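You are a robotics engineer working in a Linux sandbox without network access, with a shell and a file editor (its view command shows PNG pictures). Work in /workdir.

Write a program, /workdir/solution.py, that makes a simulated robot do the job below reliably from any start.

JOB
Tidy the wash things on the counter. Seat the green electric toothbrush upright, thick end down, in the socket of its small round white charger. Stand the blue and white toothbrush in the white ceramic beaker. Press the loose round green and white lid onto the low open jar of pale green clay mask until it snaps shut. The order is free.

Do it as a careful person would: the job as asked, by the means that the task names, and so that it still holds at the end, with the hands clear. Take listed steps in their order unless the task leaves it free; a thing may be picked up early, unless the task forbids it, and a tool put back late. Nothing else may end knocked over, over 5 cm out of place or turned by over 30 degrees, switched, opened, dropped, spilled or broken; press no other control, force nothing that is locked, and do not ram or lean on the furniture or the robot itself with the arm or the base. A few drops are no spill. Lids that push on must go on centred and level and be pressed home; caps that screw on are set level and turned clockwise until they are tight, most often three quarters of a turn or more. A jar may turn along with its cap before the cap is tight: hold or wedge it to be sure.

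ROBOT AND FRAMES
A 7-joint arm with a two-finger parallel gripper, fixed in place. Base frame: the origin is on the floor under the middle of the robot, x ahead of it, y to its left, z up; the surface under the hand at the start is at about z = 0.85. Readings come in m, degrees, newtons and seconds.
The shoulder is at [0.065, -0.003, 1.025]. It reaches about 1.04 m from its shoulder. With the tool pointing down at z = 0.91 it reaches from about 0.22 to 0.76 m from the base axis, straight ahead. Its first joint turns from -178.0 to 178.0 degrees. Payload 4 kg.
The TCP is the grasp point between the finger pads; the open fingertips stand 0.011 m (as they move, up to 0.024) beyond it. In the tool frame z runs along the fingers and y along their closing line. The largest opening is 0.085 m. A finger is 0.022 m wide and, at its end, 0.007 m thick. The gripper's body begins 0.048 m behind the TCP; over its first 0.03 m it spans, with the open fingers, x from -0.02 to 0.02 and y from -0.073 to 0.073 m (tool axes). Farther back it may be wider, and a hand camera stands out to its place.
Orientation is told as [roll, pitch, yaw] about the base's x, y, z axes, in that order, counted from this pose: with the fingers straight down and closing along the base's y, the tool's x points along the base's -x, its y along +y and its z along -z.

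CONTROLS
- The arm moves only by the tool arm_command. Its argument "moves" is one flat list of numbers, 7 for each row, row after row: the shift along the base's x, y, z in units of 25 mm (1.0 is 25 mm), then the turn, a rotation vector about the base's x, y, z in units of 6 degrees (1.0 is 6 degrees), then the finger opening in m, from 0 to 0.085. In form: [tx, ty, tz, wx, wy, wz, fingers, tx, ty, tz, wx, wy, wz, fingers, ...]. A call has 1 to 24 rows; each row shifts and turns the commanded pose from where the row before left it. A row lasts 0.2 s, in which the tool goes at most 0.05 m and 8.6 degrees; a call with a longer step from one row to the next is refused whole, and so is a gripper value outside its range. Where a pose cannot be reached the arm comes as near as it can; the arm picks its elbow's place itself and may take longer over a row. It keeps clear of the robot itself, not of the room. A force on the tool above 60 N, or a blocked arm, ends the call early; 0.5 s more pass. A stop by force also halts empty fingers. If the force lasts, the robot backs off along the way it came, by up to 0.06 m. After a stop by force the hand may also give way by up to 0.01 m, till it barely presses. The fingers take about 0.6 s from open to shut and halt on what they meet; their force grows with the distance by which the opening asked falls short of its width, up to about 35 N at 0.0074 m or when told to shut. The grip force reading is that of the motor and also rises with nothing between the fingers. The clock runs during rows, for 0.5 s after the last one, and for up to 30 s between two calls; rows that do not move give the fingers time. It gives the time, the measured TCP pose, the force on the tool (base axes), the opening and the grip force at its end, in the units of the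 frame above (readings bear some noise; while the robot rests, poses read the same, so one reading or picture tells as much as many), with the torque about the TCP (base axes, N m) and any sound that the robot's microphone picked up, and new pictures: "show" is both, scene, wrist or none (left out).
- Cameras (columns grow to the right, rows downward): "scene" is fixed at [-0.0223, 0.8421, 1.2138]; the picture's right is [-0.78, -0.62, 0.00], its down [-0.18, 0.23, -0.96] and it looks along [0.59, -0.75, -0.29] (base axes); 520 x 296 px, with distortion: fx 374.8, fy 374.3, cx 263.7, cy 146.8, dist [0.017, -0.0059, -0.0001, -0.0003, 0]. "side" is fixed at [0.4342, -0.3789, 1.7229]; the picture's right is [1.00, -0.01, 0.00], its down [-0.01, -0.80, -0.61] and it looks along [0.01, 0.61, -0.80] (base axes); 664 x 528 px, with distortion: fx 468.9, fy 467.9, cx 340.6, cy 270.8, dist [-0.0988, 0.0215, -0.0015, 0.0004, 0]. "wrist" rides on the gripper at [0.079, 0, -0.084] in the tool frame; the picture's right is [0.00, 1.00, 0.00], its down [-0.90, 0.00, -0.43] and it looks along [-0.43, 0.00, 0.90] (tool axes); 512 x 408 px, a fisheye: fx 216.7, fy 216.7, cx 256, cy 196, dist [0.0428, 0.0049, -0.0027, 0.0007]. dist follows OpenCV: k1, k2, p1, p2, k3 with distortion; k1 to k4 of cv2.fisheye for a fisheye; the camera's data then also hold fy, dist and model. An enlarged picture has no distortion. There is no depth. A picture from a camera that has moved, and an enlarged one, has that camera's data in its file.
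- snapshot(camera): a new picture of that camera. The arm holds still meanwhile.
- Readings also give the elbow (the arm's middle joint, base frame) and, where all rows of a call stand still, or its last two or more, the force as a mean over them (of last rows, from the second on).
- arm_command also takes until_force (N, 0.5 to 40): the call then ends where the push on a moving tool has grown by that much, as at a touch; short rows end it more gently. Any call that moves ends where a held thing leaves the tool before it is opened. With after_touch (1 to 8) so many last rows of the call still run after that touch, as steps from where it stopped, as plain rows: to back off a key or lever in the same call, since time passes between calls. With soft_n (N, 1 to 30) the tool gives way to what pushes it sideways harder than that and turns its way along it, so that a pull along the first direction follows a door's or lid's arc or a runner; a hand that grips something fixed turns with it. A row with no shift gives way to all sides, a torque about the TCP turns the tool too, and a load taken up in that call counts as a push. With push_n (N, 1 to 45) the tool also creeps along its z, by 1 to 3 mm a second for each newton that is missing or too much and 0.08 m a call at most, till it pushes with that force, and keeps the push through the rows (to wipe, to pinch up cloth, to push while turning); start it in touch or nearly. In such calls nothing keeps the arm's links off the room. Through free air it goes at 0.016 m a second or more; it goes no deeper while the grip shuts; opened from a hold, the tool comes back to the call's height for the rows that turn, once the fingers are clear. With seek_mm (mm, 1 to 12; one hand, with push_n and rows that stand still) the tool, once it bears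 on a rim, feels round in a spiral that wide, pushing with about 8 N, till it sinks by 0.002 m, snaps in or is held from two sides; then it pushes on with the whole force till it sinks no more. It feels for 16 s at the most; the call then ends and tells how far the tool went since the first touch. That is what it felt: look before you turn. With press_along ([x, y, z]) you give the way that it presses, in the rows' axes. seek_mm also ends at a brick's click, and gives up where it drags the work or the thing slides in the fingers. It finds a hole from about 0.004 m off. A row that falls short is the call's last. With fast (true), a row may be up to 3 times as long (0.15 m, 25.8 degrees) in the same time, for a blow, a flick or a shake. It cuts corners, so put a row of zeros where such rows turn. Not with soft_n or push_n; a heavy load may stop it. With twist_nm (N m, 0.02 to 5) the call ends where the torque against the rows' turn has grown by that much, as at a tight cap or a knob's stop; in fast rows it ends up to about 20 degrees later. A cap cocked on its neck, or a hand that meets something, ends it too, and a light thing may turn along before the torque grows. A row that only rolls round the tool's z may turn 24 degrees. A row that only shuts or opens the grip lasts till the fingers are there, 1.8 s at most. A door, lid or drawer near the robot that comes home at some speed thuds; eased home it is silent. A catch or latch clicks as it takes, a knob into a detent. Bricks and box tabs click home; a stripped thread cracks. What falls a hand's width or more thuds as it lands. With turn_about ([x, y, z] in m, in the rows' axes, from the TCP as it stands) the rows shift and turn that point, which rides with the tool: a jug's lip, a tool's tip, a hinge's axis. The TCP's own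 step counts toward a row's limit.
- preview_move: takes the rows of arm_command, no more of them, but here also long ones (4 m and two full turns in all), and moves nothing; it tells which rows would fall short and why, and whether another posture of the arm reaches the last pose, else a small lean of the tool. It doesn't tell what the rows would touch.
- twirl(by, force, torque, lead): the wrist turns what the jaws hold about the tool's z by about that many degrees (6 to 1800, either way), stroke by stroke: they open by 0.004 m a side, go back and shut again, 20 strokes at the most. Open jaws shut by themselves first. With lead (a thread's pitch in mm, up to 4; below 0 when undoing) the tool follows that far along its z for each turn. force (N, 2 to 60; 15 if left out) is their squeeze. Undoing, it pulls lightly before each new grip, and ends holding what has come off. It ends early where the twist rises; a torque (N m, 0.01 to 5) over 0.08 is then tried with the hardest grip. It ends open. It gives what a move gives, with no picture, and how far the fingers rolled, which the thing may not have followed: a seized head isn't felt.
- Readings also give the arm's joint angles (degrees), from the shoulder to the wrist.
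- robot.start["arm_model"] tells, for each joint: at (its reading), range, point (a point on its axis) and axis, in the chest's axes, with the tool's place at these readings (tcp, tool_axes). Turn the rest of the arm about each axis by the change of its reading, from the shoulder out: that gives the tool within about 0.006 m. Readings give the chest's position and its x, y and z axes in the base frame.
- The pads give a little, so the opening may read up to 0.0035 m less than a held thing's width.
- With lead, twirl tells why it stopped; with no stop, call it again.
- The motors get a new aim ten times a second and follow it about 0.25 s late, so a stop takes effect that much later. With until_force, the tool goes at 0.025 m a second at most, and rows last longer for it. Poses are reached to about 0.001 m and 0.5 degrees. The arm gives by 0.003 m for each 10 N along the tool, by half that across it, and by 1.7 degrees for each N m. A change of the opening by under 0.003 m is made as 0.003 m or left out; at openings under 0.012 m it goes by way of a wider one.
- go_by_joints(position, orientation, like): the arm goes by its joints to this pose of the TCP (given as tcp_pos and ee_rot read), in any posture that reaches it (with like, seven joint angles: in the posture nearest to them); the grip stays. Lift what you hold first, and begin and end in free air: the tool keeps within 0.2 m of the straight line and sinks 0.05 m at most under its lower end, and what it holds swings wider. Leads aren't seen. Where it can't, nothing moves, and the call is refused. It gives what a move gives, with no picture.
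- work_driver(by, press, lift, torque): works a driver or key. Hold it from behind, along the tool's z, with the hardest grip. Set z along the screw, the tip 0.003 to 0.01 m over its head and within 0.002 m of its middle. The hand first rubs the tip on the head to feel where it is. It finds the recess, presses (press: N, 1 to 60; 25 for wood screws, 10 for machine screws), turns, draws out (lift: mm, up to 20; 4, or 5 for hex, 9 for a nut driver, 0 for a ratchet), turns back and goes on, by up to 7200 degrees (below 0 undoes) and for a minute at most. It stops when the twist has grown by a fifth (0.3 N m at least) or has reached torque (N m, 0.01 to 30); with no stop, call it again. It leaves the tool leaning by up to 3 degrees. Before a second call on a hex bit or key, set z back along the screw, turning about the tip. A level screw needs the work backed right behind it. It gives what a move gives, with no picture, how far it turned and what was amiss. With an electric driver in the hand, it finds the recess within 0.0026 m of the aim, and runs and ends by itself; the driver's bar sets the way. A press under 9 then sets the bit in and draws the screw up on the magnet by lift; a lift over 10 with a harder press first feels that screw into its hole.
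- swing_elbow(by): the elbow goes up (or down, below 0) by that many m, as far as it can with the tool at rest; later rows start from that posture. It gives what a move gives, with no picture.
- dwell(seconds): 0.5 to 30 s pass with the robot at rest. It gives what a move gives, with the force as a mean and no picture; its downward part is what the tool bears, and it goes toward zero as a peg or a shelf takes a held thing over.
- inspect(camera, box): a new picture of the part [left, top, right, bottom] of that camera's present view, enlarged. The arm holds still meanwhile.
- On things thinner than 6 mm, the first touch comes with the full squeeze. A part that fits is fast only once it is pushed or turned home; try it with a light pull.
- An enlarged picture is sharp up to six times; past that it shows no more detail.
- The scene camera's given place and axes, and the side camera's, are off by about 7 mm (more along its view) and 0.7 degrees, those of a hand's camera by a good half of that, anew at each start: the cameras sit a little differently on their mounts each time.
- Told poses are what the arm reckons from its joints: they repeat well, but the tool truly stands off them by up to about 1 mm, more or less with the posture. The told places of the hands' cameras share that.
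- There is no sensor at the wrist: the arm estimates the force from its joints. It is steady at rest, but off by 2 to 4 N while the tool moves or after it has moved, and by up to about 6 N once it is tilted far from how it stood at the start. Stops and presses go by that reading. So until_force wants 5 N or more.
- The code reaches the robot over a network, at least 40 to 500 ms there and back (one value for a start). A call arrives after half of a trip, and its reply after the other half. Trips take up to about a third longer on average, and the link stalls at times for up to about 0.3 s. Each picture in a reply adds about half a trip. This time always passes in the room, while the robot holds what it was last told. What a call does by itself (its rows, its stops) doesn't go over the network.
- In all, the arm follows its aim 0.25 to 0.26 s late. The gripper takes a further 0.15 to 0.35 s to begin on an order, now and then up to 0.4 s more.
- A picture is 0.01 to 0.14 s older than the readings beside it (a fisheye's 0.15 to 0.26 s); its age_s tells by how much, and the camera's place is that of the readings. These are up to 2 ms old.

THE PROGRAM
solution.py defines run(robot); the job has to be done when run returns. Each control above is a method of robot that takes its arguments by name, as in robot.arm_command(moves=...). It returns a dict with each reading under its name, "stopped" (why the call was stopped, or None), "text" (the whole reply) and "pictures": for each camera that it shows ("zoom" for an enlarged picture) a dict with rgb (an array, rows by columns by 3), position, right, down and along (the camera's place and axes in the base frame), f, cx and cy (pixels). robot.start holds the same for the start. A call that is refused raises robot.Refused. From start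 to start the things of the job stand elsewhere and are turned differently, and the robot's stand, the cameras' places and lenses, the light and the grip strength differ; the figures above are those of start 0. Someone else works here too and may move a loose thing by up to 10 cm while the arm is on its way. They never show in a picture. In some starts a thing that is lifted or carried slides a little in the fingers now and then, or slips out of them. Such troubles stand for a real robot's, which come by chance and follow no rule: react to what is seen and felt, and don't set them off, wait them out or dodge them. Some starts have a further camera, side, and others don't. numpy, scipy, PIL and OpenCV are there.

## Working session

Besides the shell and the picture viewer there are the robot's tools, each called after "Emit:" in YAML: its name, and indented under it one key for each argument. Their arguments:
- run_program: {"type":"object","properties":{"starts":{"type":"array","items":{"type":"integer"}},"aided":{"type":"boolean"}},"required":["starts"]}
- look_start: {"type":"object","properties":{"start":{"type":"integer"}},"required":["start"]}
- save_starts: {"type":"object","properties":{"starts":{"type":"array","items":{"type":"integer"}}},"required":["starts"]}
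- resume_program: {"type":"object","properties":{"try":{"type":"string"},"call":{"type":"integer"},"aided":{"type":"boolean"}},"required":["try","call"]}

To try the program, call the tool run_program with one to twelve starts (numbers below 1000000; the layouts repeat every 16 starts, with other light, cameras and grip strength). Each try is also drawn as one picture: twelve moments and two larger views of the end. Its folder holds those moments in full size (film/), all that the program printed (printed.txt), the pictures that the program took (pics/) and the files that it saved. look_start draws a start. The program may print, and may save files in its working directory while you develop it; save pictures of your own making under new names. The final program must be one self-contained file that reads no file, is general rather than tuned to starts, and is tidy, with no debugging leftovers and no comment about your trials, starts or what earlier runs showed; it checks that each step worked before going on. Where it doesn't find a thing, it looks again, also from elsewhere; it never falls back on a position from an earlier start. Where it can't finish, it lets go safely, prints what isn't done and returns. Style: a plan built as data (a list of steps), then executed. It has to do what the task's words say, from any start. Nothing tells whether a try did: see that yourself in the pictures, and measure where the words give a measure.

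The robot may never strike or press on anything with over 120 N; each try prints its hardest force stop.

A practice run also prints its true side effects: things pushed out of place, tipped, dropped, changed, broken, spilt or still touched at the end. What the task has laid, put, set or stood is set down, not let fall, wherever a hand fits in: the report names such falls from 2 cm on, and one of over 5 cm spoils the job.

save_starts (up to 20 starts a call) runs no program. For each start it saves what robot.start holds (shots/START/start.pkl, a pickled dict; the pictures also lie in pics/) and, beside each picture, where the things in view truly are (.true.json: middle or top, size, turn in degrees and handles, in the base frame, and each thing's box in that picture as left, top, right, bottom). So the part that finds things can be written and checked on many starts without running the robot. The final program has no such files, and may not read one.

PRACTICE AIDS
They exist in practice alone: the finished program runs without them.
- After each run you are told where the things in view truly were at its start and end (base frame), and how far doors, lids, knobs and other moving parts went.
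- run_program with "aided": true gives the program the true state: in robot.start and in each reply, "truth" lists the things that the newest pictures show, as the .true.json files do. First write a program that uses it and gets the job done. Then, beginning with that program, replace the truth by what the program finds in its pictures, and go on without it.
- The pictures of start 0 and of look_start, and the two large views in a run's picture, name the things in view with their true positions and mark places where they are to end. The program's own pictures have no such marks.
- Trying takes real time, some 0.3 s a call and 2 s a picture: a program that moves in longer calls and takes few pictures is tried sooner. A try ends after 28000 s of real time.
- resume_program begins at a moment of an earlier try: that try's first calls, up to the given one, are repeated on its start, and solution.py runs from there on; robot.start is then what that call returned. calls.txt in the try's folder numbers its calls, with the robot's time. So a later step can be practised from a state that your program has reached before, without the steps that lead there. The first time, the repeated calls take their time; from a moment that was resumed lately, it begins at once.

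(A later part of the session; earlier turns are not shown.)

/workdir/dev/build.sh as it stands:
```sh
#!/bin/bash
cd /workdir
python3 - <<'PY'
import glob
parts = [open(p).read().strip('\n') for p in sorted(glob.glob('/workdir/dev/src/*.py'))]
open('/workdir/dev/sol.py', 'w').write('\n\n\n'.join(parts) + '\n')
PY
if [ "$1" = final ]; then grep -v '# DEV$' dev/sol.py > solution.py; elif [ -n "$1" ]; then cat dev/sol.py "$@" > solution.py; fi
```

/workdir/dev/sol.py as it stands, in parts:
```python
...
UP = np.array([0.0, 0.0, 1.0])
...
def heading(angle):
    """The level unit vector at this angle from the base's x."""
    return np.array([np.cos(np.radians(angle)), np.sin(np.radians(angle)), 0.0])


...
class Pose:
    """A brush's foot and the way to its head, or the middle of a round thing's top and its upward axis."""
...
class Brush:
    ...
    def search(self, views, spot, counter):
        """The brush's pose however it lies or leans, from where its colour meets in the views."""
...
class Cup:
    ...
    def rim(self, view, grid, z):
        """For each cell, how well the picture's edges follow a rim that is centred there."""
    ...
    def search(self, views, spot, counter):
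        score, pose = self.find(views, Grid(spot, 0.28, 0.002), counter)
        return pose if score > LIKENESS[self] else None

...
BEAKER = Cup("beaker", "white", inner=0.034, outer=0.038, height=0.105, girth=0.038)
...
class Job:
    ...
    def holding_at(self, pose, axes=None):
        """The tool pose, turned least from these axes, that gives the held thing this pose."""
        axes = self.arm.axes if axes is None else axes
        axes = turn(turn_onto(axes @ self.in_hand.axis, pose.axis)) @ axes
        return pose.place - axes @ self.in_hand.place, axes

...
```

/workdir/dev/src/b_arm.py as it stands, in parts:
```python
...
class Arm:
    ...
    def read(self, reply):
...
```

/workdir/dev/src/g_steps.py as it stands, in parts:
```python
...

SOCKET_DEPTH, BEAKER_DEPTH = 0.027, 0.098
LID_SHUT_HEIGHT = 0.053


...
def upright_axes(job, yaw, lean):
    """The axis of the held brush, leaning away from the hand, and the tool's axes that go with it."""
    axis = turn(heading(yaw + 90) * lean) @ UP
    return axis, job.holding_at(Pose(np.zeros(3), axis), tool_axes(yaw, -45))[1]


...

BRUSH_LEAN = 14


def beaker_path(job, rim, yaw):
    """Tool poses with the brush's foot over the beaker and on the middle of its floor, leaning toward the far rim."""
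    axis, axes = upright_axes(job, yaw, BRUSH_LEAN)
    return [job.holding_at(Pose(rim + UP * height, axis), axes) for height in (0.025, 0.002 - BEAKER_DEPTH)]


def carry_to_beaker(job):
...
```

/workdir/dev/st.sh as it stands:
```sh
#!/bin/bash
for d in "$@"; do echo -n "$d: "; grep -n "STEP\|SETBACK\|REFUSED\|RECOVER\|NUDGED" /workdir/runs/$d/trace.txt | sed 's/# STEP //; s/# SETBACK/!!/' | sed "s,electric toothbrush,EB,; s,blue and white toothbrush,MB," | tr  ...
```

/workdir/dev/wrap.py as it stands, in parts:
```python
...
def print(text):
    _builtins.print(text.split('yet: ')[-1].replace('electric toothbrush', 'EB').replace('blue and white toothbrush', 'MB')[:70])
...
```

View /workdir/runs/015_start113/film.png

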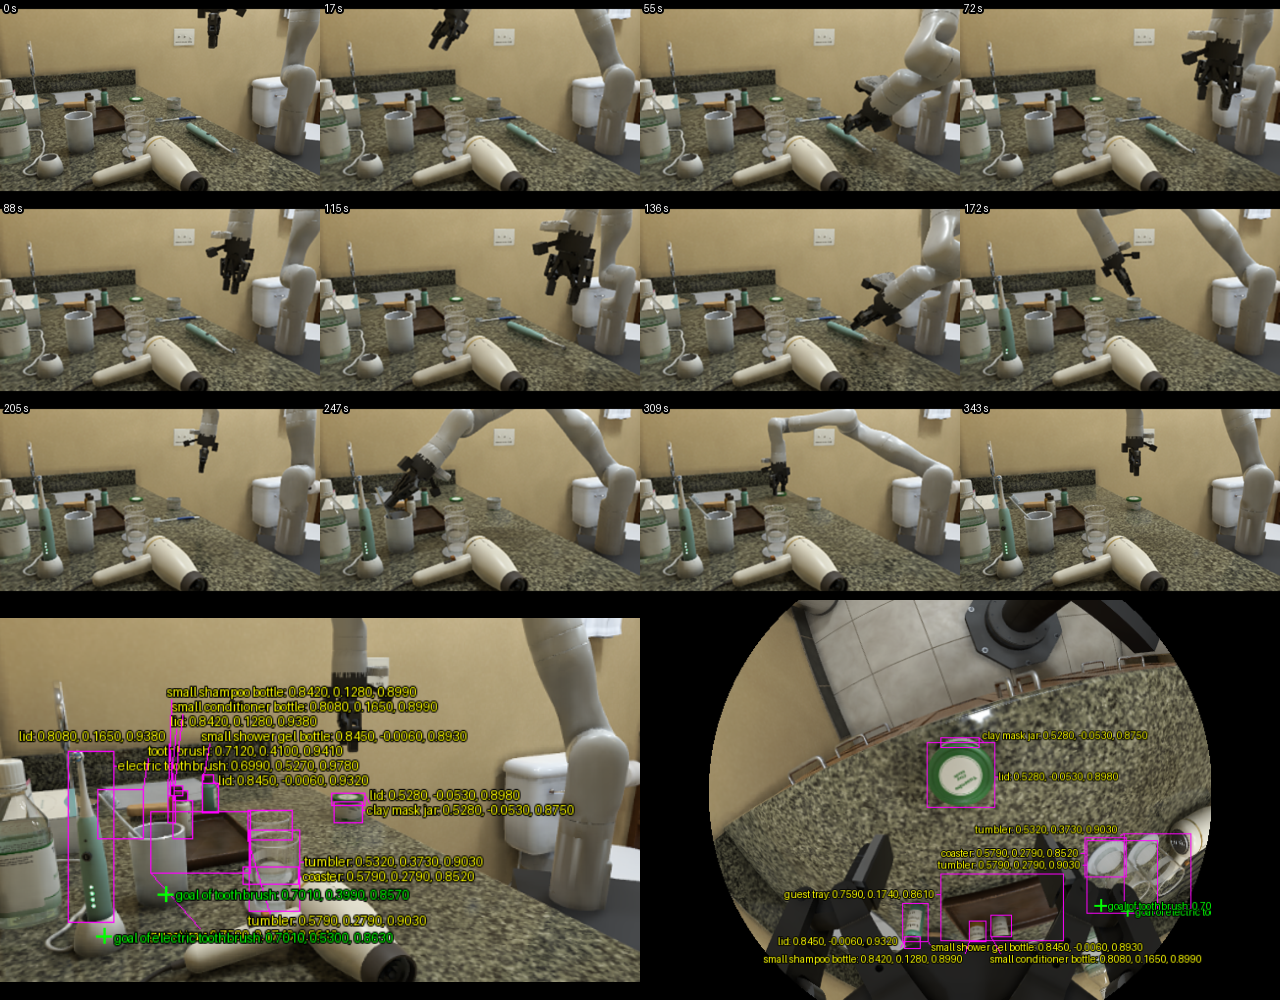

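View /workdir/runs/015_start112/film.png

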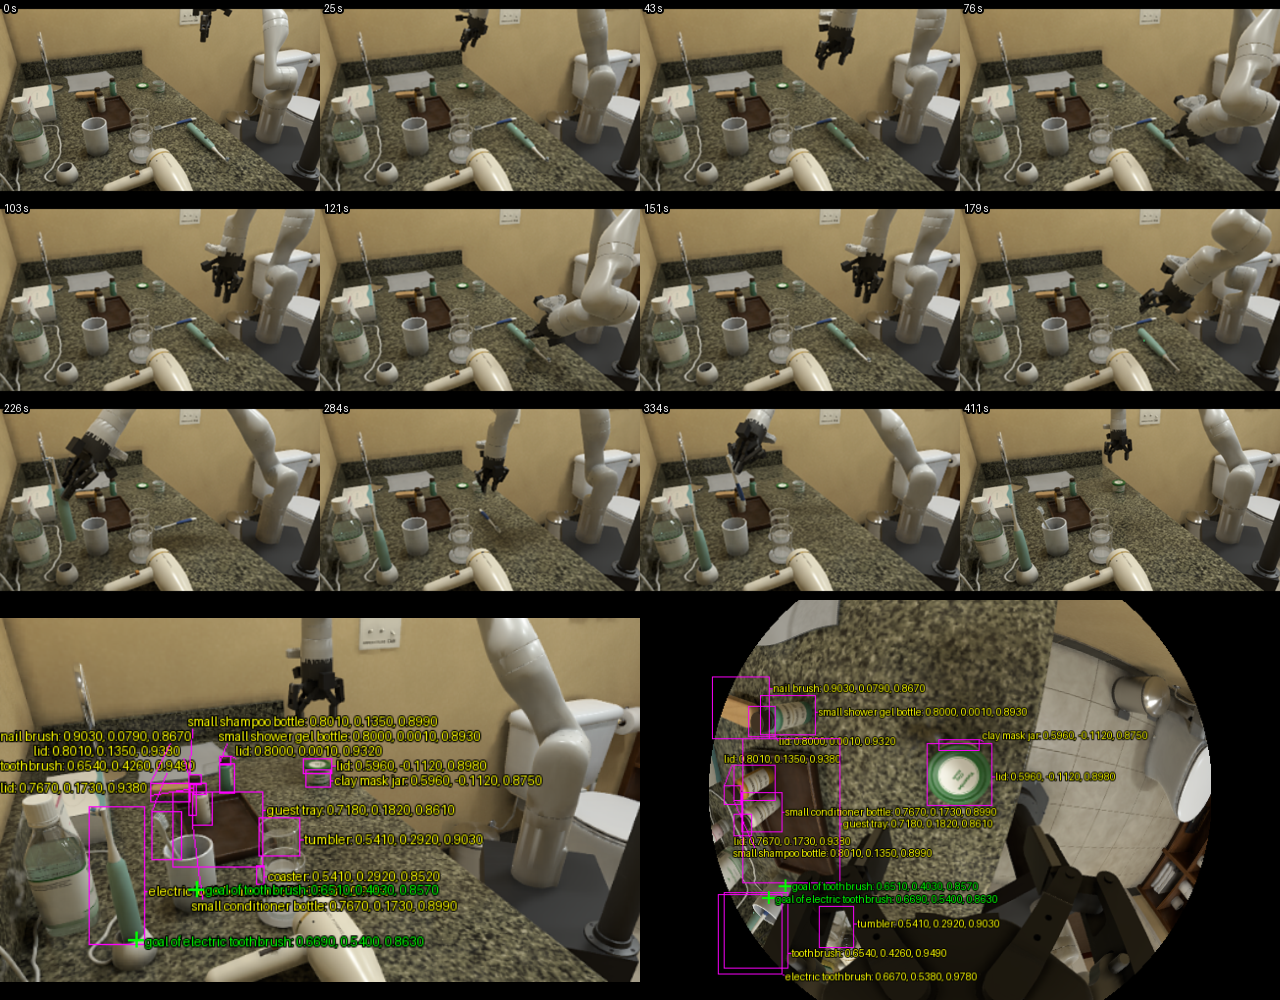

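```bash
cd /workdir/runs; ls 015_start113 015_start113/film; head -5 015_start113/calls.txt; for d in 015_*; do echo -n "$d: "; grep -ci "snap\b\|snapped" $d/calls.txt; done | tr '\n' ' '; grep -n -i "left the tool" 015_start11[023]/calls.txt | cut -c1-200
```

```text
015_start113:
calls.txt
film
film.png
pics
printed.txt
solution.py

015_start113/film:
00_0s.png
01_17s.png
02_55s.png
03_72s.png
04_88s.png
05_115s.png
06_136s.png
07_172s.png
08_205s.png
09_247s.png
10_309s.png
11_343s.png
1 3.9 s go_by_joints
2 4.7 s arm_command
3 4.8 s snapshot
4 5.1 s preview_move
5 8.2 s arm_command
015_start108: 0 015_start109: 0 015_start110: 0 015_start111: 0 015_start112: 0 015_start113: 0 015_start114: 0 015_start115: 0 015_start116: 0 015_start117: 0 015_start118: 0 015_start119: 0 
```

```bash
cd /workdir/runs; python3 - <<'EOF'
import glob, re
import numpy as np
for d in sorted(glob.glob('013_*') + glob.glob('014_*')):
    L = open(d + '/trace.txt').read().split('\n')
    i0 = max(i for i, l in enumerate(L) if 'STEP stand_in_beaker' in l)
    mug = [eval(re.search(r'\[.*\]', l).group(0)) for l in L if 'TRUE brush mug' in l][-1]
    out = []; tag = ''
    for l in L[i0:]:
        if 'until_force' in l and not tag: tag = 'down'
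        elif tag == 'down' and ' arm_ ' in l: tag = 'open'
        elif l.startswith('# STEP') and tag: tag = l.split()[2][:6]
        if 'TRUE toothbrush' in l and tag:
            c = np.array(eval(re.search(r'\[.*\]', l).group(0))); yaw, tilt = map(float, l.split(']')[1].split())
            h = np.array([np.cos(np.radians(yaw)), np.sin(np.radians(yaw))]); s = np.array([-h[1], h[0]])
            foot = (c - mug)[:2] - 0.095 * np.cos(np.radians(tilt)) * h
            e = f"{tag}: z{c[2]:.3f} y{yaw:.0f} t{tilt:.0f} foot({foot@h*1e3:.0f},{foot@s*1e3:.0f})"
            if out and out[-1].startswith(tag): out[-1] = e
            else: out.append(e)
    print(d[9:], ' | '.join(out[:3] + out[3:][-1:]))
EOF
```

```text
32 down: z0.952 y81 t75 foot(-6,-0) | open: z0.949 y82 t73 foot(-5,0)
33 down: z0.953 y49 t74 foot(-8,-1) | open: z0.941 y50 t59 foot(-33,0)
34 down: z0.954 y-3 t74 foot(-7,-1) | open: z0.941 y-3 t59 foot(-33,-1)
35 down: z0.954 y61 t74 foot(-8,-1) | open: z0.949 y61 t73 foot(-5,-1)
36 down: z0.950 y38 t74 foot(-6,1) | open: z0.941 y36 t59 foot(-34,-1)
37 down: z0.950 y133 t74 foot(-8,-0) | open: z0.949 y133 t72 foot(-7,0)
38 down: z0.951 y57 t74 foot(-7,-2) | open: z0.949 y56 t72 foot(-7,-1)
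39 down: z0.952 y43 t75 foot(-7,-0) | open: z0.949 y44 t72 foot(-7,-0)
40 down: z0.951 y52 t75 foot(-6,1) | open: z0.949 y52 t73 foot(-5,0)
41 down: z0.953 y121 t74 foot(-7,-1) | open: z0.941 y120 t59 foot(-33,-2)
43 down: z0.952 y63 t75 foot(-6,-1) | open: z0.941 y62 t59 foot(-33,0)
47 down: z0.950 y64 t75 foot(-6,0) | open: z0.949 y64 t72 foot(-7,-0)
48 down: z0.952 y81 t75 foot(-6,1) | open: z0.950 y83 t74 foot(-3,1)
49 down: z0.953 y48 t74 foot(-8,-0) | open: z0.949 y48 t72 foot(-7,0)
50 down: z0.953 y-4 t75 foot(-7,0) | open: z0.941 y-4 t59 foot(-34,0)
51 down: z0.954 y60 t74 foot(-8,0) | open: z0.949 y61 t72 foot(-7,1)
52 down: z0.954 y50 t73 foot(-11,-0) | open: z0.949 y50 t72 foot(-7,0)
53 down: z0.953 y103 t75 foot(-5,-0) | open: z0.949 y102 t73 foot(-5,0)
54 down: z0.953 y84 t74 foot(-8,-0) | open: z0.949 y84 t73 foot(-5,0)
55 down: z0.954 y13 t74 foot(-8,-0) | open: z0.949 y13 t72 foot(-7,-0)
56 down: z0.951 y55 t75 foot(-5,-1) | open: z0.949 y55 t73 foot(-6,-0)
57 down: z0.953 y111 t74 foot(-7,0) | open: z0.949 y111 t73 foot(-5,1)
58 down: z0.952 y59 t75 foot(-6,3) | open: z0.942 y59 t61 foot(-30,0)
59 down: z0.953 y-17 t74 foot(-8,1) | open: z0.941 y-18 t59 foot(-33,-0)
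```

```bash
cd /workdir/dev && rm -rf src_v3 && cp -r src src_v3 && python3 - <<'EOF'
def sub(path, old, new):
    s = open(path).read()
    assert s.count(old) == 1, (path, old, s.count(old))
    open(path, 'w').write(s.replace(old, new))

sub('src/g_steps.py', '''BRUSH_LEAN = 14


def beaker_path(job, rim, yaw):
    """Tool poses with the brush's foot over the beaker and on the middle of its floor, leaning toward the far rim."""
    axis, axes = upright_axes(job, yaw, BRUSH_LEAN)
    return [job.holding_at(Pose(rim + UP * height, axis), axes) for height in (0.025, 0.002 - BEAKER_DEPTH)]
''', '''def beaker_path(job, rim, yaw):
    """Tool poses with the brush's foot over the beaker and on its floor, where it all but leans on the far rim."""
    axis, axes = upright_axes(job, yaw, BRUSH_LEAN)
    foot = rim + heading(yaw) * (BEAKER.inner - 0.010 - BEAKER_DEPTH * np.tan(np.radians(BRUSH_LEAN)))
    return [job.holding_at(Pose(foot + UP * height, axis), axes) for height in (0.025, -BEAKER_DEPTH)]
''')
sub('src/g_steps.py', '''SOCKET_DEPTH, BEAKER_DEPTH = 0.027, 0.098
LID_SHUT_HEIGHT = 0.053
''', '''SOCKET_DEPTH, BEAKER_DEPTH = 0.027, 0.099
BRUSH_LEAN = 8      # in the beaker; steep enough that its foot does not slide
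LID_SHUT_HEIGHT = 0.053
''')
EOF
cat > lean.py <<'EOF'
import glob, re, sys
import numpy as np
for d in sorted(glob.glob('/workdir/runs/' + sys.argv[1] + '_*')):
    L = open(d + '/trace.txt').read().split('\n')
    i0 = max(i for i, l in enumerate(L) if 'STEP stand_in_beaker' in l)
    rated = [l for l in L[:i0] if l.startswith('# rated')][-1][8:28]
    mug = [eval(re.search(r'\[.*\]', l).group(0)) for l in L if 'TRUE brush mug' in l][-1]
    out = []; tag = ''
    for l in L[i0:]:
        if 'until_force' in l and not tag: tag = 'down'
        elif tag == 'down' and ' arm_ ' in l: tag = 'open'
        elif l.startswith('# STEP') and tag: tag = l.split()[2][:6]
        if 'TRUE toothbrush' in l and tag:
            c = np.array(eval(re.search(r'\[.*\]', l).group(0))); yaw, tilt = map(float, l.split(']')[1].split())
            h = np.array([np.cos(np.radians(yaw)), np.sin(np.radians(yaw))]); s = np.array([-h[1], h[0]])
            foot = (c - mug)[:2] - 0.095 * np.cos(np.radians(tilt)) * h
            e = f"{tag}: z{c[2]:.3f} y{yaw:.0f} t{tilt:.0f} f{foot@h*1e3:.0f}"
            if out and out[-1].startswith(tag): out[-1] = e
            else: out.append(e)
    print(d[23:], rated, ' | '.join(out[:3] + out[3:][-1:]), [l[12:22] for l in L if 'blue area' in l])
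EOF
./build.sh dev/wrap.py; grep -h "blue area" ../runs/013_*/trace.txt ../runs/014_*/trace.txt | awk '{printf "%d ", $5}'
```

```text
504 372 349 571 376 544 549 484 572 336 298 529 524 565 343 534 518 533 570 540 561 579 361 341 
```

Emit:
run_program:
  starts: [60,61,62,63,66,67,69,75]
  aided: true

```text
start 60: the program ran to its end; ended at 187 s after 134 calls; force stops 0; side effects: none; picture: runs/016_start60/film.png
truly, at the start (base frame, m): electric toothbrush middle [0.351, 0.244, 0.864], turned -140.0 degrees; charging cup top [0.724, 0.499, 0.863], turned 130.0 degrees; toothbrush middle [0.468, 0.015, 0.858], turned -118.0 degrees; brush mug top [0.825, 0.302, 0.857], turned 175.0 degrees; clay mask jar middle [0.666, 0.056, 0.875], turned -146.0 degrees; toothbrush key middle [0.355, 0.239, 0.878], slid to -0.0 (shut 0.0, open 0.002); tumbler middle [0.589, 0.256, 0.903], turned 130.0 degrees; coaster middle [0.589, 0.256, 0.852], turned 130.0 degrees; tumbler middle [0.548, 0.352, 0.903], turned 130.0 degrees; coaster middle [0.548, 0.352, 0.852], turned 130.0 degrees; lid middle [0.812, 0.129, 0.938], turned -46.0 degrees; guest tray middle [0.763, 0.141, 0.861], turned 130.0 degrees; small conditioner bottle middle [0.812, 0.129, 0.899], turned -46.0 degrees; lid middle [0.844, 0.091, 0.938], turned -55.0 degrees; hair dryer middle [0.475, 0.514, 0.888], turned 130.0 degrees; hair dryer switch middle [0.517, 0.479, 0.904], slid to 0.0 (shut 0.0, open 0.016)
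truly, at the end (base frame, m): electric toothbrush middle [0.723, 0.497, 0.978], turned 144.0 degrees; charging cup top [0.724, 0.499, 0.863], turned 130.0 degrees; toothbrush middle [0.843, 0.317, 0.951], turned 39.0 degrees; brush mug top [0.825, 0.302, 0.857], turned 175.0 degrees; clay mask jar middle [0.667, 0.056, 0.875], turned -147.0 degrees; lid middle [0.667, 0.056, 0.898], turned -151.0 degrees; lid middle [0.812, 0.129, 0.938], turned -46.0 degrees; lid middle [0.844, 0.091, 0.938], turned -55.0 degrees; small conditioner bottle middle [0.812, 0.129, 0.899], turned -46.0 degrees; guest tray middle [0.763, 0.141, 0.861], turned 130.0 degrees; lid middle [0.839, -0.043, 0.932], turned -40.0 degrees; small shampoo bottle middle [0.844, 0.091, 0.899], turned -55.0 degrees; small shower gel bottle middle [0.839, -0.043, 0.893], turned -40.0 degrees; tumbler middle [0.589, 0.256, 0.903], turned 130.0 degrees; coaster middle [0.589, 0.256, 0.852], turned 130.0 degrees; nail brush middle [0.945, 0.032, 0.867], turned -155.0 degrees
truly, parts that move: toothbrush key slides from 0 (shut) to 2 (open) mm: -0 at the start, -0 to -0 on the way, -0 at the end; hair dryer switch slides from 0 (shut) to 16 (open) mm: 0 at the start, 0 to 0 on the way, 0 at the end
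All done.

start 61: the program ran to its end; ended at 212 s after 149 calls; force stops 0; side effects: none; picture: runs/016_start61/film.png
truly, at the start (base frame, m): electric toothbrush middle [0.422, -0.025, 0.864], turned -180.0 degrees; charging cup top [0.872, -0.068, 0.863], turned 90.0 degrees; toothbrush middle [0.439, -0.273, 0.858], turned -62.0 degrees; brush mug top [0.814, -0.41, 0.857], turned 23.0 degrees; clay mask jar middle [0.344, -0.475, 0.875], turned -8.0 degrees
truly, at the end (base frame, m): electric toothbrush middle [0.87, -0.069, 0.978], turned 106.0 degrees; charging cup top [0.872, -0.068, 0.863], turned 90.0 degrees; toothbrush middle [0.829, -0.428, 0.95], turned -46.0 degrees; brush mug top [0.814, -0.41, 0.857], turned 23.0 degrees; clay mask jar middle [0.344, -0.476, 0.875], turned -8.0 degrees; lid middle [0.344, -0.476, 0.898], turned -15.0 degrees; lid middle [0.613, -0.559, 0.932], turned -80.0 degrees; small shower gel bottle middle [0.613, -0.559, 0.893], turned -80.0 degrees; lid middle [0.703, -0.459, 0.938], turned -95.0 degrees; lid middle [0.703, -0.409, 0.938], turned -86.0 degrees; small shampoo bottle middle [0.703, -0.459, 0.899], turned -95.0 degrees; guest tray middle [0.673, -0.369, 0.861], turned 90.0 degrees; small conditioner bottle middle [0.703, -0.409, 0.899], turned -86.0 degrees; tumbler middle [0.612, -0.169, 0.903], turned 90.0 degrees; nail brush middle [0.743, -0.569, 0.867], turned 165.0 degrees; coaster middle [0.612, -0.169, 0.852], turned 90.0 degrees
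truly, parts that move: toothbrush key slides from 0 (shut) to 2 (open) mm: -0 at the start, -0 to -0 on the way, -0 at the end; hair dryer switch slides from 0 (shut) to 16 (open) mm: 0 at the start, 0 to 0 on the way, 0 at the end; top left drawer slides from 0 (shut) to 420 (open) mm: 0 at the start, 0 to 0 on the way, 0 at the end; left cupboard door turns from 0 (shut) to 100 (open) degrees: 0 at the start, 0 to 0 on the way, 0 at the end; top right drawer slides from 0 (shut) to 420 (open) mm: 0 at the start, 0 to 0 on the way, 0 at the end
All done.

start 62: the program ran to its end; ended at 241 s after 158 calls; force stops 0; side effects: none; picture: runs/016_start62/film.png
truly, at the start (base frame, m): electric toothbrush middle [0.372, -0.062, 0.864], turned 180.0 degrees; charging cup top [0.822, -0.107, 0.863], turned 90.0 degrees; toothbrush middle [0.386, -0.304, 0.858], turned -107.0 degrees; brush mug top [0.702, -0.159, 0.857], turned -79.0 degrees; clay mask jar middle [0.467, -0.408, 0.875], turned 174.0 degrees; toothbrush key middle [0.372, -0.068, 0.878], slid to -0.0 (shut 0.0, open 0.002); hair dryer middle [0.64, 0.065, 0.888], turned 90.0 degrees; hair dryer switch middle [0.65, 0.011, 0.904], slid to 0.0 (shut 0.0, open 0.016); tumbler middle [0.592, -0.107, 0.903], turned 90.0 degrees; coaster middle [0.592, -0.107, 0.852], turned 90.0 degrees; tumbler middle [0.561, -0.206, 0.903], turned 90.0 degrees; coaster middle [0.561, -0.206, 0.852], turned 90.0 degrees
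truly, at the end (base frame, m): electric toothbrush middle [0.82, -0.108, 0.978], turned 102.0 degrees; charging cup top [0.822, -0.107, 0.863], turned 90.0 degrees; toothbrush middle [0.713, -0.18, 0.951], turned -62.0 degrees; brush mug top [0.702, -0.159, 0.857], turned -79.0 degrees; clay mask jar middle [0.467, -0.408, 0.875], turned 174.0 degrees; lid middle [0.467, -0.408, 0.898], turned -178.0 degrees; lid middle [0.651, -0.447, 0.938], turned -86.0 degrees; lid middle [0.65, -0.497, 0.938], turned -95.0 degrees; guest tray middle [0.621, -0.407, 0.861], turned 90.0 degrees; small conditioner bottle middle [0.651, -0.447, 0.899], turned -86.0 degrees; lid middle [0.56, -0.596, 0.932], turned -80.0 degrees; small shampoo bottle middle [0.65, -0.497, 0.899], turned -95.0 degrees; small shower gel bottle middle [0.56, -0.596, 0.893], turned -80.0 degrees; tumbler middle [0.561, -0.206, 0.903], turned 90.0 degrees; coaster middle [0.561, -0.206, 0.852], turned 90.0 degrees; nail brush middle [0.69, -0.607, 0.867], turned 165.0 degrees
truly, parts that move: toothbrush key slides from 0 (shut) to 2 (open) mm: -0 at the start, -0 to -0 on the way, -0 at the end; hair dryer switch slides from 0 (shut) to 16 (open) mm: 0 at the start, 0 to 0 on the way, 0 at the end; top left drawer slides from 0 (shut) to 420 (open) mm: 0 at the start, 0 to 0 on the way, 0 at the end; left cupboard door turns from 0 (shut) to 100 (open) degrees: 0 at the start, 0 to 0 on the way, 0 at the end; top right drawer slides from 0 (shut) to 420 (open) mm: 0 at the start, 0 to 0 on the way, 0 at the end
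the MB is not where it was.
All done.

start 63: the program ran to its end; ended at 197 s after 162 calls; force stops 0; side effects: none; picture: runs/016_start63/film.png
truly, at the start (base frame, m): electric toothbrush middle [0.321, 0.23, 0.864], turned -135.0 degrees; charging cup top [0.669, 0.519, 0.863], turned 135.0 degrees; toothbrush middle [0.565, 0.072, 0.858], turned 145.0 degrees; brush mug top [0.766, 0.368, 0.857], turned -51.0 degrees; clay mask jar middle [0.612, -0.163, 0.875], turned 43.0 degrees; hair dryer middle [0.419, 0.51, 0.888], turned 135.0 degrees; toothbrush key middle [0.326, 0.225, 0.878], slid to -0.0 (shut 0.0, open 0.002); hair dryer switch middle [0.465, 0.479, 0.904], slid to 0.0 (shut 0.0, open 0.016); tumbler middle [0.507, 0.355, 0.903], turned 135.0 degrees; coaster middle [0.507, 0.355, 0.852], turned 135.0 degrees; tumbler middle [0.557, 0.264, 0.903], turned 135.0 degrees; coaster middle [0.557, 0.264, 0.852], turned 135.0 degrees; soap dish middle [0.174, 0.658, 0.862], turned 139.0 degrees; bar of soap middle [0.258, 0.729, 0.865], turned 127.0 degrees; top left drawer middle [0.185, 0.492, 0.667], slid to 0.0 (shut 0.0, open 0.42)
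truly, at the end (base frame, m): electric toothbrush middle [0.668, 0.516, 0.978], turned 148.0 degrees; charging cup top [0.669, 0.519, 0.863], turned 135.0 degrees; toothbrush middle [0.776, 0.389, 0.951], turned 65.0 degrees; brush mug top [0.766, 0.368, 0.857], turned -51.0 degrees; clay mask jar middle [0.613, -0.164, 0.875], turned 43.0 degrees; lid middle [0.613, -0.164, 0.898], turned -2.0 degrees; lid middle [0.835, -0.011, 0.932], turned -35.0 degrees; small shower gel bottle middle [0.835, -0.011, 0.893], turned -35.0 degrees; lid middle [0.827, 0.124, 0.938], turned -50.0 degrees; lid middle [0.791, 0.159, 0.938], turned -41.0 degrees; small shampoo bottle middle [0.827, 0.124, 0.899], turned -50.0 degrees; small conditioner bottle middle [0.791, 0.159, 0.899], turned -41.0 degrees; guest tray middle [0.742, 0.166, 0.861], turned 135.0 degrees; nail brush middle [0.933, 0.075, 0.867], turned -150.0 degrees; tumbler middle [0.557, 0.264, 0.903], turned 135.0 degrees
truly, parts that move: toothbrush key slides from 0 (shut) to 2 (open) mm: -0 at the start, -0 to -0 on the way, -0 at the end; hair dryer switch slides from 0 (shut) to 16 (open) mm: 0 at the start, 0 to 0 on the way, 0 at the end; top left drawer slides from 0 (shut) to 420 (open) mm: 0 at the start, 0 to 0 on the way, 0 at the end; left cupboard door turns from 0 (shut) to 100 (open) degrees: 0 at the start, 0 to 0 on the way, 0 at the end; top right drawer slides from 0 (shut) to 420 (open) mm: 0 at the start, 0 to 0 on the way, 0 at the end
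it slipped out of the fingers.
All done.

start 66: the program ran to its end; ended at 192 s after 133 calls; force stops 0; side effects: none; picture: runs/016_start66/film.png
truly, at the start (base frame, m): electric toothbrush middle [0.351, 0.012, 0.864], turned -174.0 degrees; charging cup top [0.803, 0.016, 0.863], turned 96.0 degrees; toothbrush middle [0.428, -0.329, 0.858], turned 32.0 degrees; brush mug top [0.79, -0.323, 0.857], turned 22.0 degrees; clay mask jar middle [0.36, -0.471, 0.875], turned -3.0 degrees; toothbrush key middle [0.352, 0.006, 0.878], slid to -0.0 (shut 0.0, open 0.002); tumbler middle [0.555, -0.111, 0.903], turned 96.0 degrees; tumbler middle [0.574, -0.008, 0.903], turned 96.0 degrees; coaster middle [0.555, -0.111, 0.852], turned 96.0 degrees; coaster middle [0.574, -0.008, 0.852], turned 96.0 degrees; hair dryer middle [0.604, 0.167, 0.888], turned 96.0 degrees; hair dryer switch middle [0.62, 0.115, 0.904], slid to 0.0 (shut 0.0, open 0.016); lid middle [0.67, -0.34, 0.938], turned -80.0 degrees; guest tray middle [0.636, -0.304, 0.861], turned 96.0 degrees; small conditioner bottle middle [0.67, -0.34, 0.899], turned -80.0 degrees; lid middle [0.675, -0.39, 0.938], turned -89.0 degrees
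truly, at the end (base frame, m): electric toothbrush middle [0.801, 0.015, 0.978], turned 111.0 degrees; charging cup top [0.803, 0.016, 0.863], turned 96.0 degrees; toothbrush middle [0.808, -0.34, 0.951], turned -46.0 degrees; brush mug top [0.79, -0.323, 0.857], turned 22.0 degrees; clay mask jar middle [0.36, -0.472, 0.875], turned -3.0 degrees; lid middle [0.36, -0.472, 0.898], turned -54.0 degrees; lid middle [0.596, -0.499, 0.932], turned -74.0 degrees; small shower gel bottle middle [0.596, -0.499, 0.893], turned -74.0 degrees; lid middle [0.675, -0.39, 0.938], turned -89.0 degrees; lid middle [0.67, -0.34, 0.938], turned -80.0 degrees; small shampoo bottle middle [0.675, -0.39, 0.899], turned -89.0 degrees; small conditioner bottle middle [0.67, -0.34, 0.899], turned -80.0 degrees; guest tray middle [0.636, -0.304, 0.861], turned 96.0 degrees; nail brush middle [0.726, -0.495, 0.867], turned 171.0 degrees; tumbler middle [0.555, -0.111, 0.903], turned 96.0 degrees; top right drawer middle [0.515, -0.687, 0.667], slid to 0.0 (shut 0.0, open 0.42)
truly, parts that move: toothbrush key slides from 0 (shut) to 2 (open) mm: -0 at the start, -0 to -0 on the way, -0 at the end; hair dryer switch slides from 0 (shut) to 16 (open) mm: 0 at the start, 0 to 0 on the way, 0 at the end; top left drawer slides from 0 (shut) to 420 (open) mm: 0 at the start, 0 to 0 on the way, 0 at the end; left cupboard door turns from 0 (shut) to 100 (open) degrees: 0 at the start, 0 to 0 on the way, 0 at the end; top right drawer slides from 0 (shut) to 420 (open) mm: 0 at the start, 0 to 0 on the way, 0 at the end
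All done.

start 67: the program ran to its end; ended at 234 s after 178 calls; force stops 0; side effects: none; picture: runs/016_start67/film.png
truly, at the start (base frame, m): electric toothbrush middle [0.312, 0.307, 0.864], turned -128.0 degrees; charging cup top [0.624, 0.634, 0.863], turned 142.0 degrees; toothbrush middle [0.484, 0.175, 0.858], turned 45.0 degrees; brush mug top [0.59, 0.5, 0.857], turned -111.0 degrees; clay mask jar middle [0.643, 0.188, 0.875], turned -8.0 degrees; toothbrush key middle [0.317, 0.303, 0.878], slid to -0.0 (shut 0.0, open 0.002); tumbler middle [0.543, 0.368, 0.903], turned 142.0 degrees; coaster middle [0.543, 0.368, 0.852], turned 142.0 degrees; tumbler middle [0.482, 0.453, 0.903], turned 142.0 degrees; coaster middle [0.482, 0.453, 0.852], turned 142.0 degrees; guest tray middle [0.737, 0.292, 0.861], turned 142.0 degrees; lid middle [0.787, 0.291, 0.938], turned -34.0 degrees
truly, at the end (base frame, m): electric toothbrush middle [0.623, 0.634, 0.978], turned -159.0 degrees; charging cup top [0.624, 0.634, 0.863], turned 142.0 degrees; toothbrush middle [0.612, 0.492, 0.951], turned -24.0 degrees; brush mug top [0.59, 0.5, 0.857], turned -111.0 degrees; clay mask jar middle [0.643, 0.188, 0.875], turned -8.0 degrees; lid middle [0.643, 0.188, 0.898], turned -139.0 degrees; lid middle [0.787, 0.291, 0.938], turned -34.0 degrees; lid middle [0.826, 0.26, 0.938], turned -43.0 degrees; guest tray middle [0.737, 0.292, 0.861], turned 142.0 degrees; small conditioner bottle middle [0.787, 0.291, 0.899], turned -34.0 degrees; lid middle [0.85, 0.127, 0.932], turned -28.0 degrees; small shampoo bottle middle [0.826, 0.26, 0.899], turned -43.0 degrees; tumbler middle [0.543, 0.368, 0.903], turned 142.0 degrees; small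 shower gel bottle middle [0.85, 0.127, 0.893], turned -28.0 degrees; coaster middle [0.543, 0.368, 0.852], turned 142.0 degrees; nail brush middle [0.938, 0.224, 0.867], turned -143.0 degrees
truly, parts that move: toothbrush key slides from 0 (shut) to 2 (open) mm: -0 at the start, -0 to -0 on the way, -0 at the end; hair dryer switch slides from 0 (shut) to 16 (open) mm: 0 at the start, 0 to 0 on the way, 0 at the end; top left drawer slides from 0 (shut) to 420 (open) mm: 0 at the start, 0 to 0 on the way, 0 at the end; left cupboard door turns from 0 (shut) to 100 (open) degrees: 0 at the start, 0 to 0 on the way, 0 at the end; top right drawer slides from 0 (shut) to 420 (open) mm: 0 at the start, 0 to 0 on the way, 0 at the end
the arm did not get where it was sent.
All done.

start 69: the program ran to its end; ended at 173 s after 134 calls; force stops 0; side effects: none; picture: runs/016_start69/film.png
truly, at the start (base frame, m): electric toothbrush middle [0.06, 0.369, 0.864], turned -90.0 degrees; charging cup top [0.104, 0.819, 0.863], turned 180.0 degrees; toothbrush middle [0.281, 0.384, 0.858], turned 150.0 degrees; brush mug top [0.187, 0.688, 0.857], turned -5.0 degrees; clay mask jar middle [0.47, 0.344, 0.875], turned -68.0 degrees; toothbrush key middle [0.066, 0.369, 0.878], slid to -0.0 (shut 0.0, open 0.002); tumbler middle [0.204, 0.559, 0.903], turned 180.0 degrees; tumbler middle [0.104, 0.589, 0.903], turned 180.0 degrees; coaster middle [0.204, 0.559, 0.852], turned 180.0 degrees; coaster middle [0.104, 0.589, 0.852], turned 180.0 degrees; hair dryer middle [-0.067, 0.637, 0.888], turned 180.0 degrees; toothbrush beaker middle [0.187, 0.688, 0.903], turned -5.0 degrees; hair dryer switch middle [-0.014, 0.647, 0.904], slid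 to 0.0 (shut 0.0, open 0.016); guest tray middle [0.404, 0.618, 0.861], turned 180.0 degrees; lid middle [0.444, 0.648, 0.938], turned 4.0 degrees; small conditioner bottle middle [0.444, 0.648, 0.899], turned 4.0 degrees
truly, at the end (base frame, m): electric toothbrush middle [0.104, 0.817, 0.978], turned -170.0 degrees; charging cup top [0.104, 0.819, 0.863], turned 180.0 degrees; toothbrush middle [0.171, 0.705, 0.951], turned 131.0 degrees; brush mug top [0.187, 0.688, 0.857], turned -5.0 degrees; clay mask jar middle [0.47, 0.345, 0.875], turned -68.0 degrees; lid middle [0.47, 0.345, 0.898], turned -40.0 degrees; lid middle [0.594, 0.558, 0.932], turned 10.0 degrees; small shower gel bottle middle [0.594, 0.558, 0.893], turned 10.0 degrees; lid middle [0.494, 0.648, 0.938], turned -5.0 degrees; lid middle [0.444, 0.648, 0.938], turned 4.0 degrees; guest tray middle [0.404, 0.618, 0.861], turned 180.0 degrees; small shampoo bottle middle [0.494, 0.648, 0.899], turned -5.0 degrees; small conditioner bottle middle [0.444, 0.648, 0.899], turned 4.0 degrees; tumbler middle [0.204, 0.559, 0.903], turned 180.0 degrees; coaster middle [0.204, 0.559, 0.852], turned 180.0 degrees; nail brush middle [0.604, 0.688, 0.867], turned -105.0 degrees
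truly, parts that move: toothbrush key slides from 0 (shut) to 2 (open) mm: -0 at the start, -0 to -0 on the way, -0 at the end; hair dryer switch slides from 0 (shut) to 16 (open) mm: 0 at the start, 0 to 0 on the way, 0 at the end
Looking from short of a viewpoint: the arm did not get where it was se
All done.

start 75: the program ran to its end; ended at 233 s after 168 calls; force stops 0; side effects: none; picture: runs/016_start75/film.png
truly, at the start (base frame, m): electric toothbrush middle [0.377, 0.05, 0.864], turned -174.0 degrees; charging cup top [0.83, 0.051, 0.863], turned 96.0 degrees; toothbrush middle [0.516, -0.433, 0.858], turned -91.0 degrees; brush mug top [0.717, 0.046, 0.857], turned 62.0 degrees; clay mask jar middle [0.383, -0.393, 0.875], turned -136.0 degrees; toothbrush key middle [0.378, 0.043, 0.878], slid to -0.0 (shut 0.0, open 0.002); hair dryer middle [0.631, 0.203, 0.888], turned 96.0 degrees; tumbler middle [0.601, 0.028, 0.903], turned 96.0 degrees; hair dryer switch middle [0.647, 0.151, 0.904], slid to 0.0 (shut 0.0, open 0.016); coaster middle [0.601, 0.028, 0.852], turned 96.0 degrees; tumbler middle [0.581, -0.075, 0.903], turned 96.0 degrees; coaster middle [0.581, -0.075, 0.852], turned 96.0 degrees; toothbrush beaker middle [0.717, 0.046, 0.903], turned 62.0 degrees
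truly, at the end (base frame, m): electric toothbrush middle [0.828, 0.051, 0.978], turned 114.0 degrees; charging cup top [0.83, 0.051, 0.863], turned 96.0 degrees; toothbrush middle [0.724, 0.059, 0.941], turned 62.0 degrees; brush mug top [0.717, 0.046, 0.857], turned 62.0 degrees; clay mask jar middle [0.383, -0.393, 0.875], turned -136.0 degrees; lid middle [0.383, -0.393, 0.898], turned -127.0 degrees; lid middle [0.62, -0.463, 0.932], turned -74.0 degrees; small shower gel bottle middle [0.62, -0.463, 0.893], turned -74.0 degrees; lid middle [0.7, -0.354, 0.938], turned -89.0 degrees; lid middle [0.695, -0.304, 0.938], turned -80.0 degrees; small shampoo bottle middle [0.7, -0.354, 0.899], turned -89.0 degrees; guest tray middle [0.661, -0.268, 0.861], turned 96.0 degrees; small conditioner bottle middle [0.695, -0.304, 0.899], turned -80.0 degrees; tumbler middle [0.581, -0.075, 0.903], turned 96.0 degrees; nail brush middle [0.75, -0.459, 0.867], turned 171.0 degrees; coaster middle [0.581, -0.075, 0.852], turned 96.0 degrees
truly, parts that move: toothbrush key slides from 0 (shut) to 2 (open) mm: -0 at the start, -0 to -0 on the way, -0 at the end; hair dryer switch slides from 0 (shut) to 16 (open) mm: 0 at the start, 0 to 0 on the way, 0 at the end; top left drawer slides from 0 (shut) to 420 (open) mm: 0 at the start, 0 to 0 on the way, 0 at the end; left cupboard door turns from 0 (shut) to 100 (open) degrees: 0 at the start, 0 to 0 on the way, 0 at the end; top right drawer slides from 0 (shut) to 420 (open) mm: 0 at the start, 0 to 0 on the way, 0 at the end
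the MB has to be laid down and gripped anew.
All done.
```

```bash
cd /workdir/dev; python3 lean.py 016; ./st.sh 016_start67 016_start75 016_start61
```

```text
60 6 [(0.002, 0.002, () down: z0.951 y38 t80 f3 | open: z0.951 y39 t77 f2 ['mm2 567.99']
61 4 [(0.002, 0.003, () down: z0.951 y-47 t80 f2 | open: z0.950 y-46 t76 f0 ['mm2 575.0']
62 10 [(0.006, 0.004, ( down: z0.952 y-63 t81 f4 | open: z0.951 y-62 t79 f6 ['mm2 552.0']
63 8 [(0.0, 0.001, ()), down: z0.951 y67 t81 f4 | open: z0.951 y65 t77 f2 ['mm2 560.0']
66 7 [(0.002, 0.005, () down: z0.951 y-46 t80 f3 | open: z0.951 y-46 t77 f3 ['mm2 565.0']
67 10 [(0.0, 0.007, ()) down: z0.951 y-24 t80 f3 | open: z0.951 y-24 t77 f2 ['mm2 598.0']
69 10 [(0.0, 0.003, ()) down: z0.952 y132 t80 f1 | open: z0.951 y131 t77 f2 ['mm2 584.0']
75 10 [(0.001, 0.006, ( down: z0.951 y60 t79 f1 | open: z0.941 y62 t59 f-34 ['mm2 323.99']
016_start67: 1:locate;44:pick_up;72:carry_to_charger;84:seat_in_charger;91:!! the arm did not get where it was sent;106:locate;139:pick_up;167:carry_to_charger;178:seat_in_charger;204:draw_back;207:check_charger;212:locate;213:pick_up;243:carry_to_beaker;256:stand_in_beaker;267:draw_back;270:check_beaker;273:locate;274:pick_up;302:carry_to_jar;313:set_lid_on;338:check_lid;343:press_lid;354:check_lid;

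016_start75: 1:locate;44:pick_up;71:carry_to_charger;82:seat_in_charger;105:draw_back;108:check_charger;113:locate;114:pick_up;141:!! the MB has to be laid down and gripped anew;155:locate;186:pick_up;217:carry_to_beaker;231:stand_in_beaker;242:draw_back;245:check_beaker;248:locate;249:pick_up;275:carry_to_jar;286:set_lid_on;308:check_lid;313:press_lid;321:check_lid;

016_start61: 1:locate;44:pick_up;73:carry_to_charger;84:seat_in_charger;107:draw_back;110:check_charger;115:locate;116:pick_up;147:carry_to_beaker;158:stand_in_beaker;170:draw_back;173:check_beaker;176:locate;177:pick_up;205:carry_to_jar;216:set_lid_on;272:check_lid;277:press_lid;288:check_lid;
```

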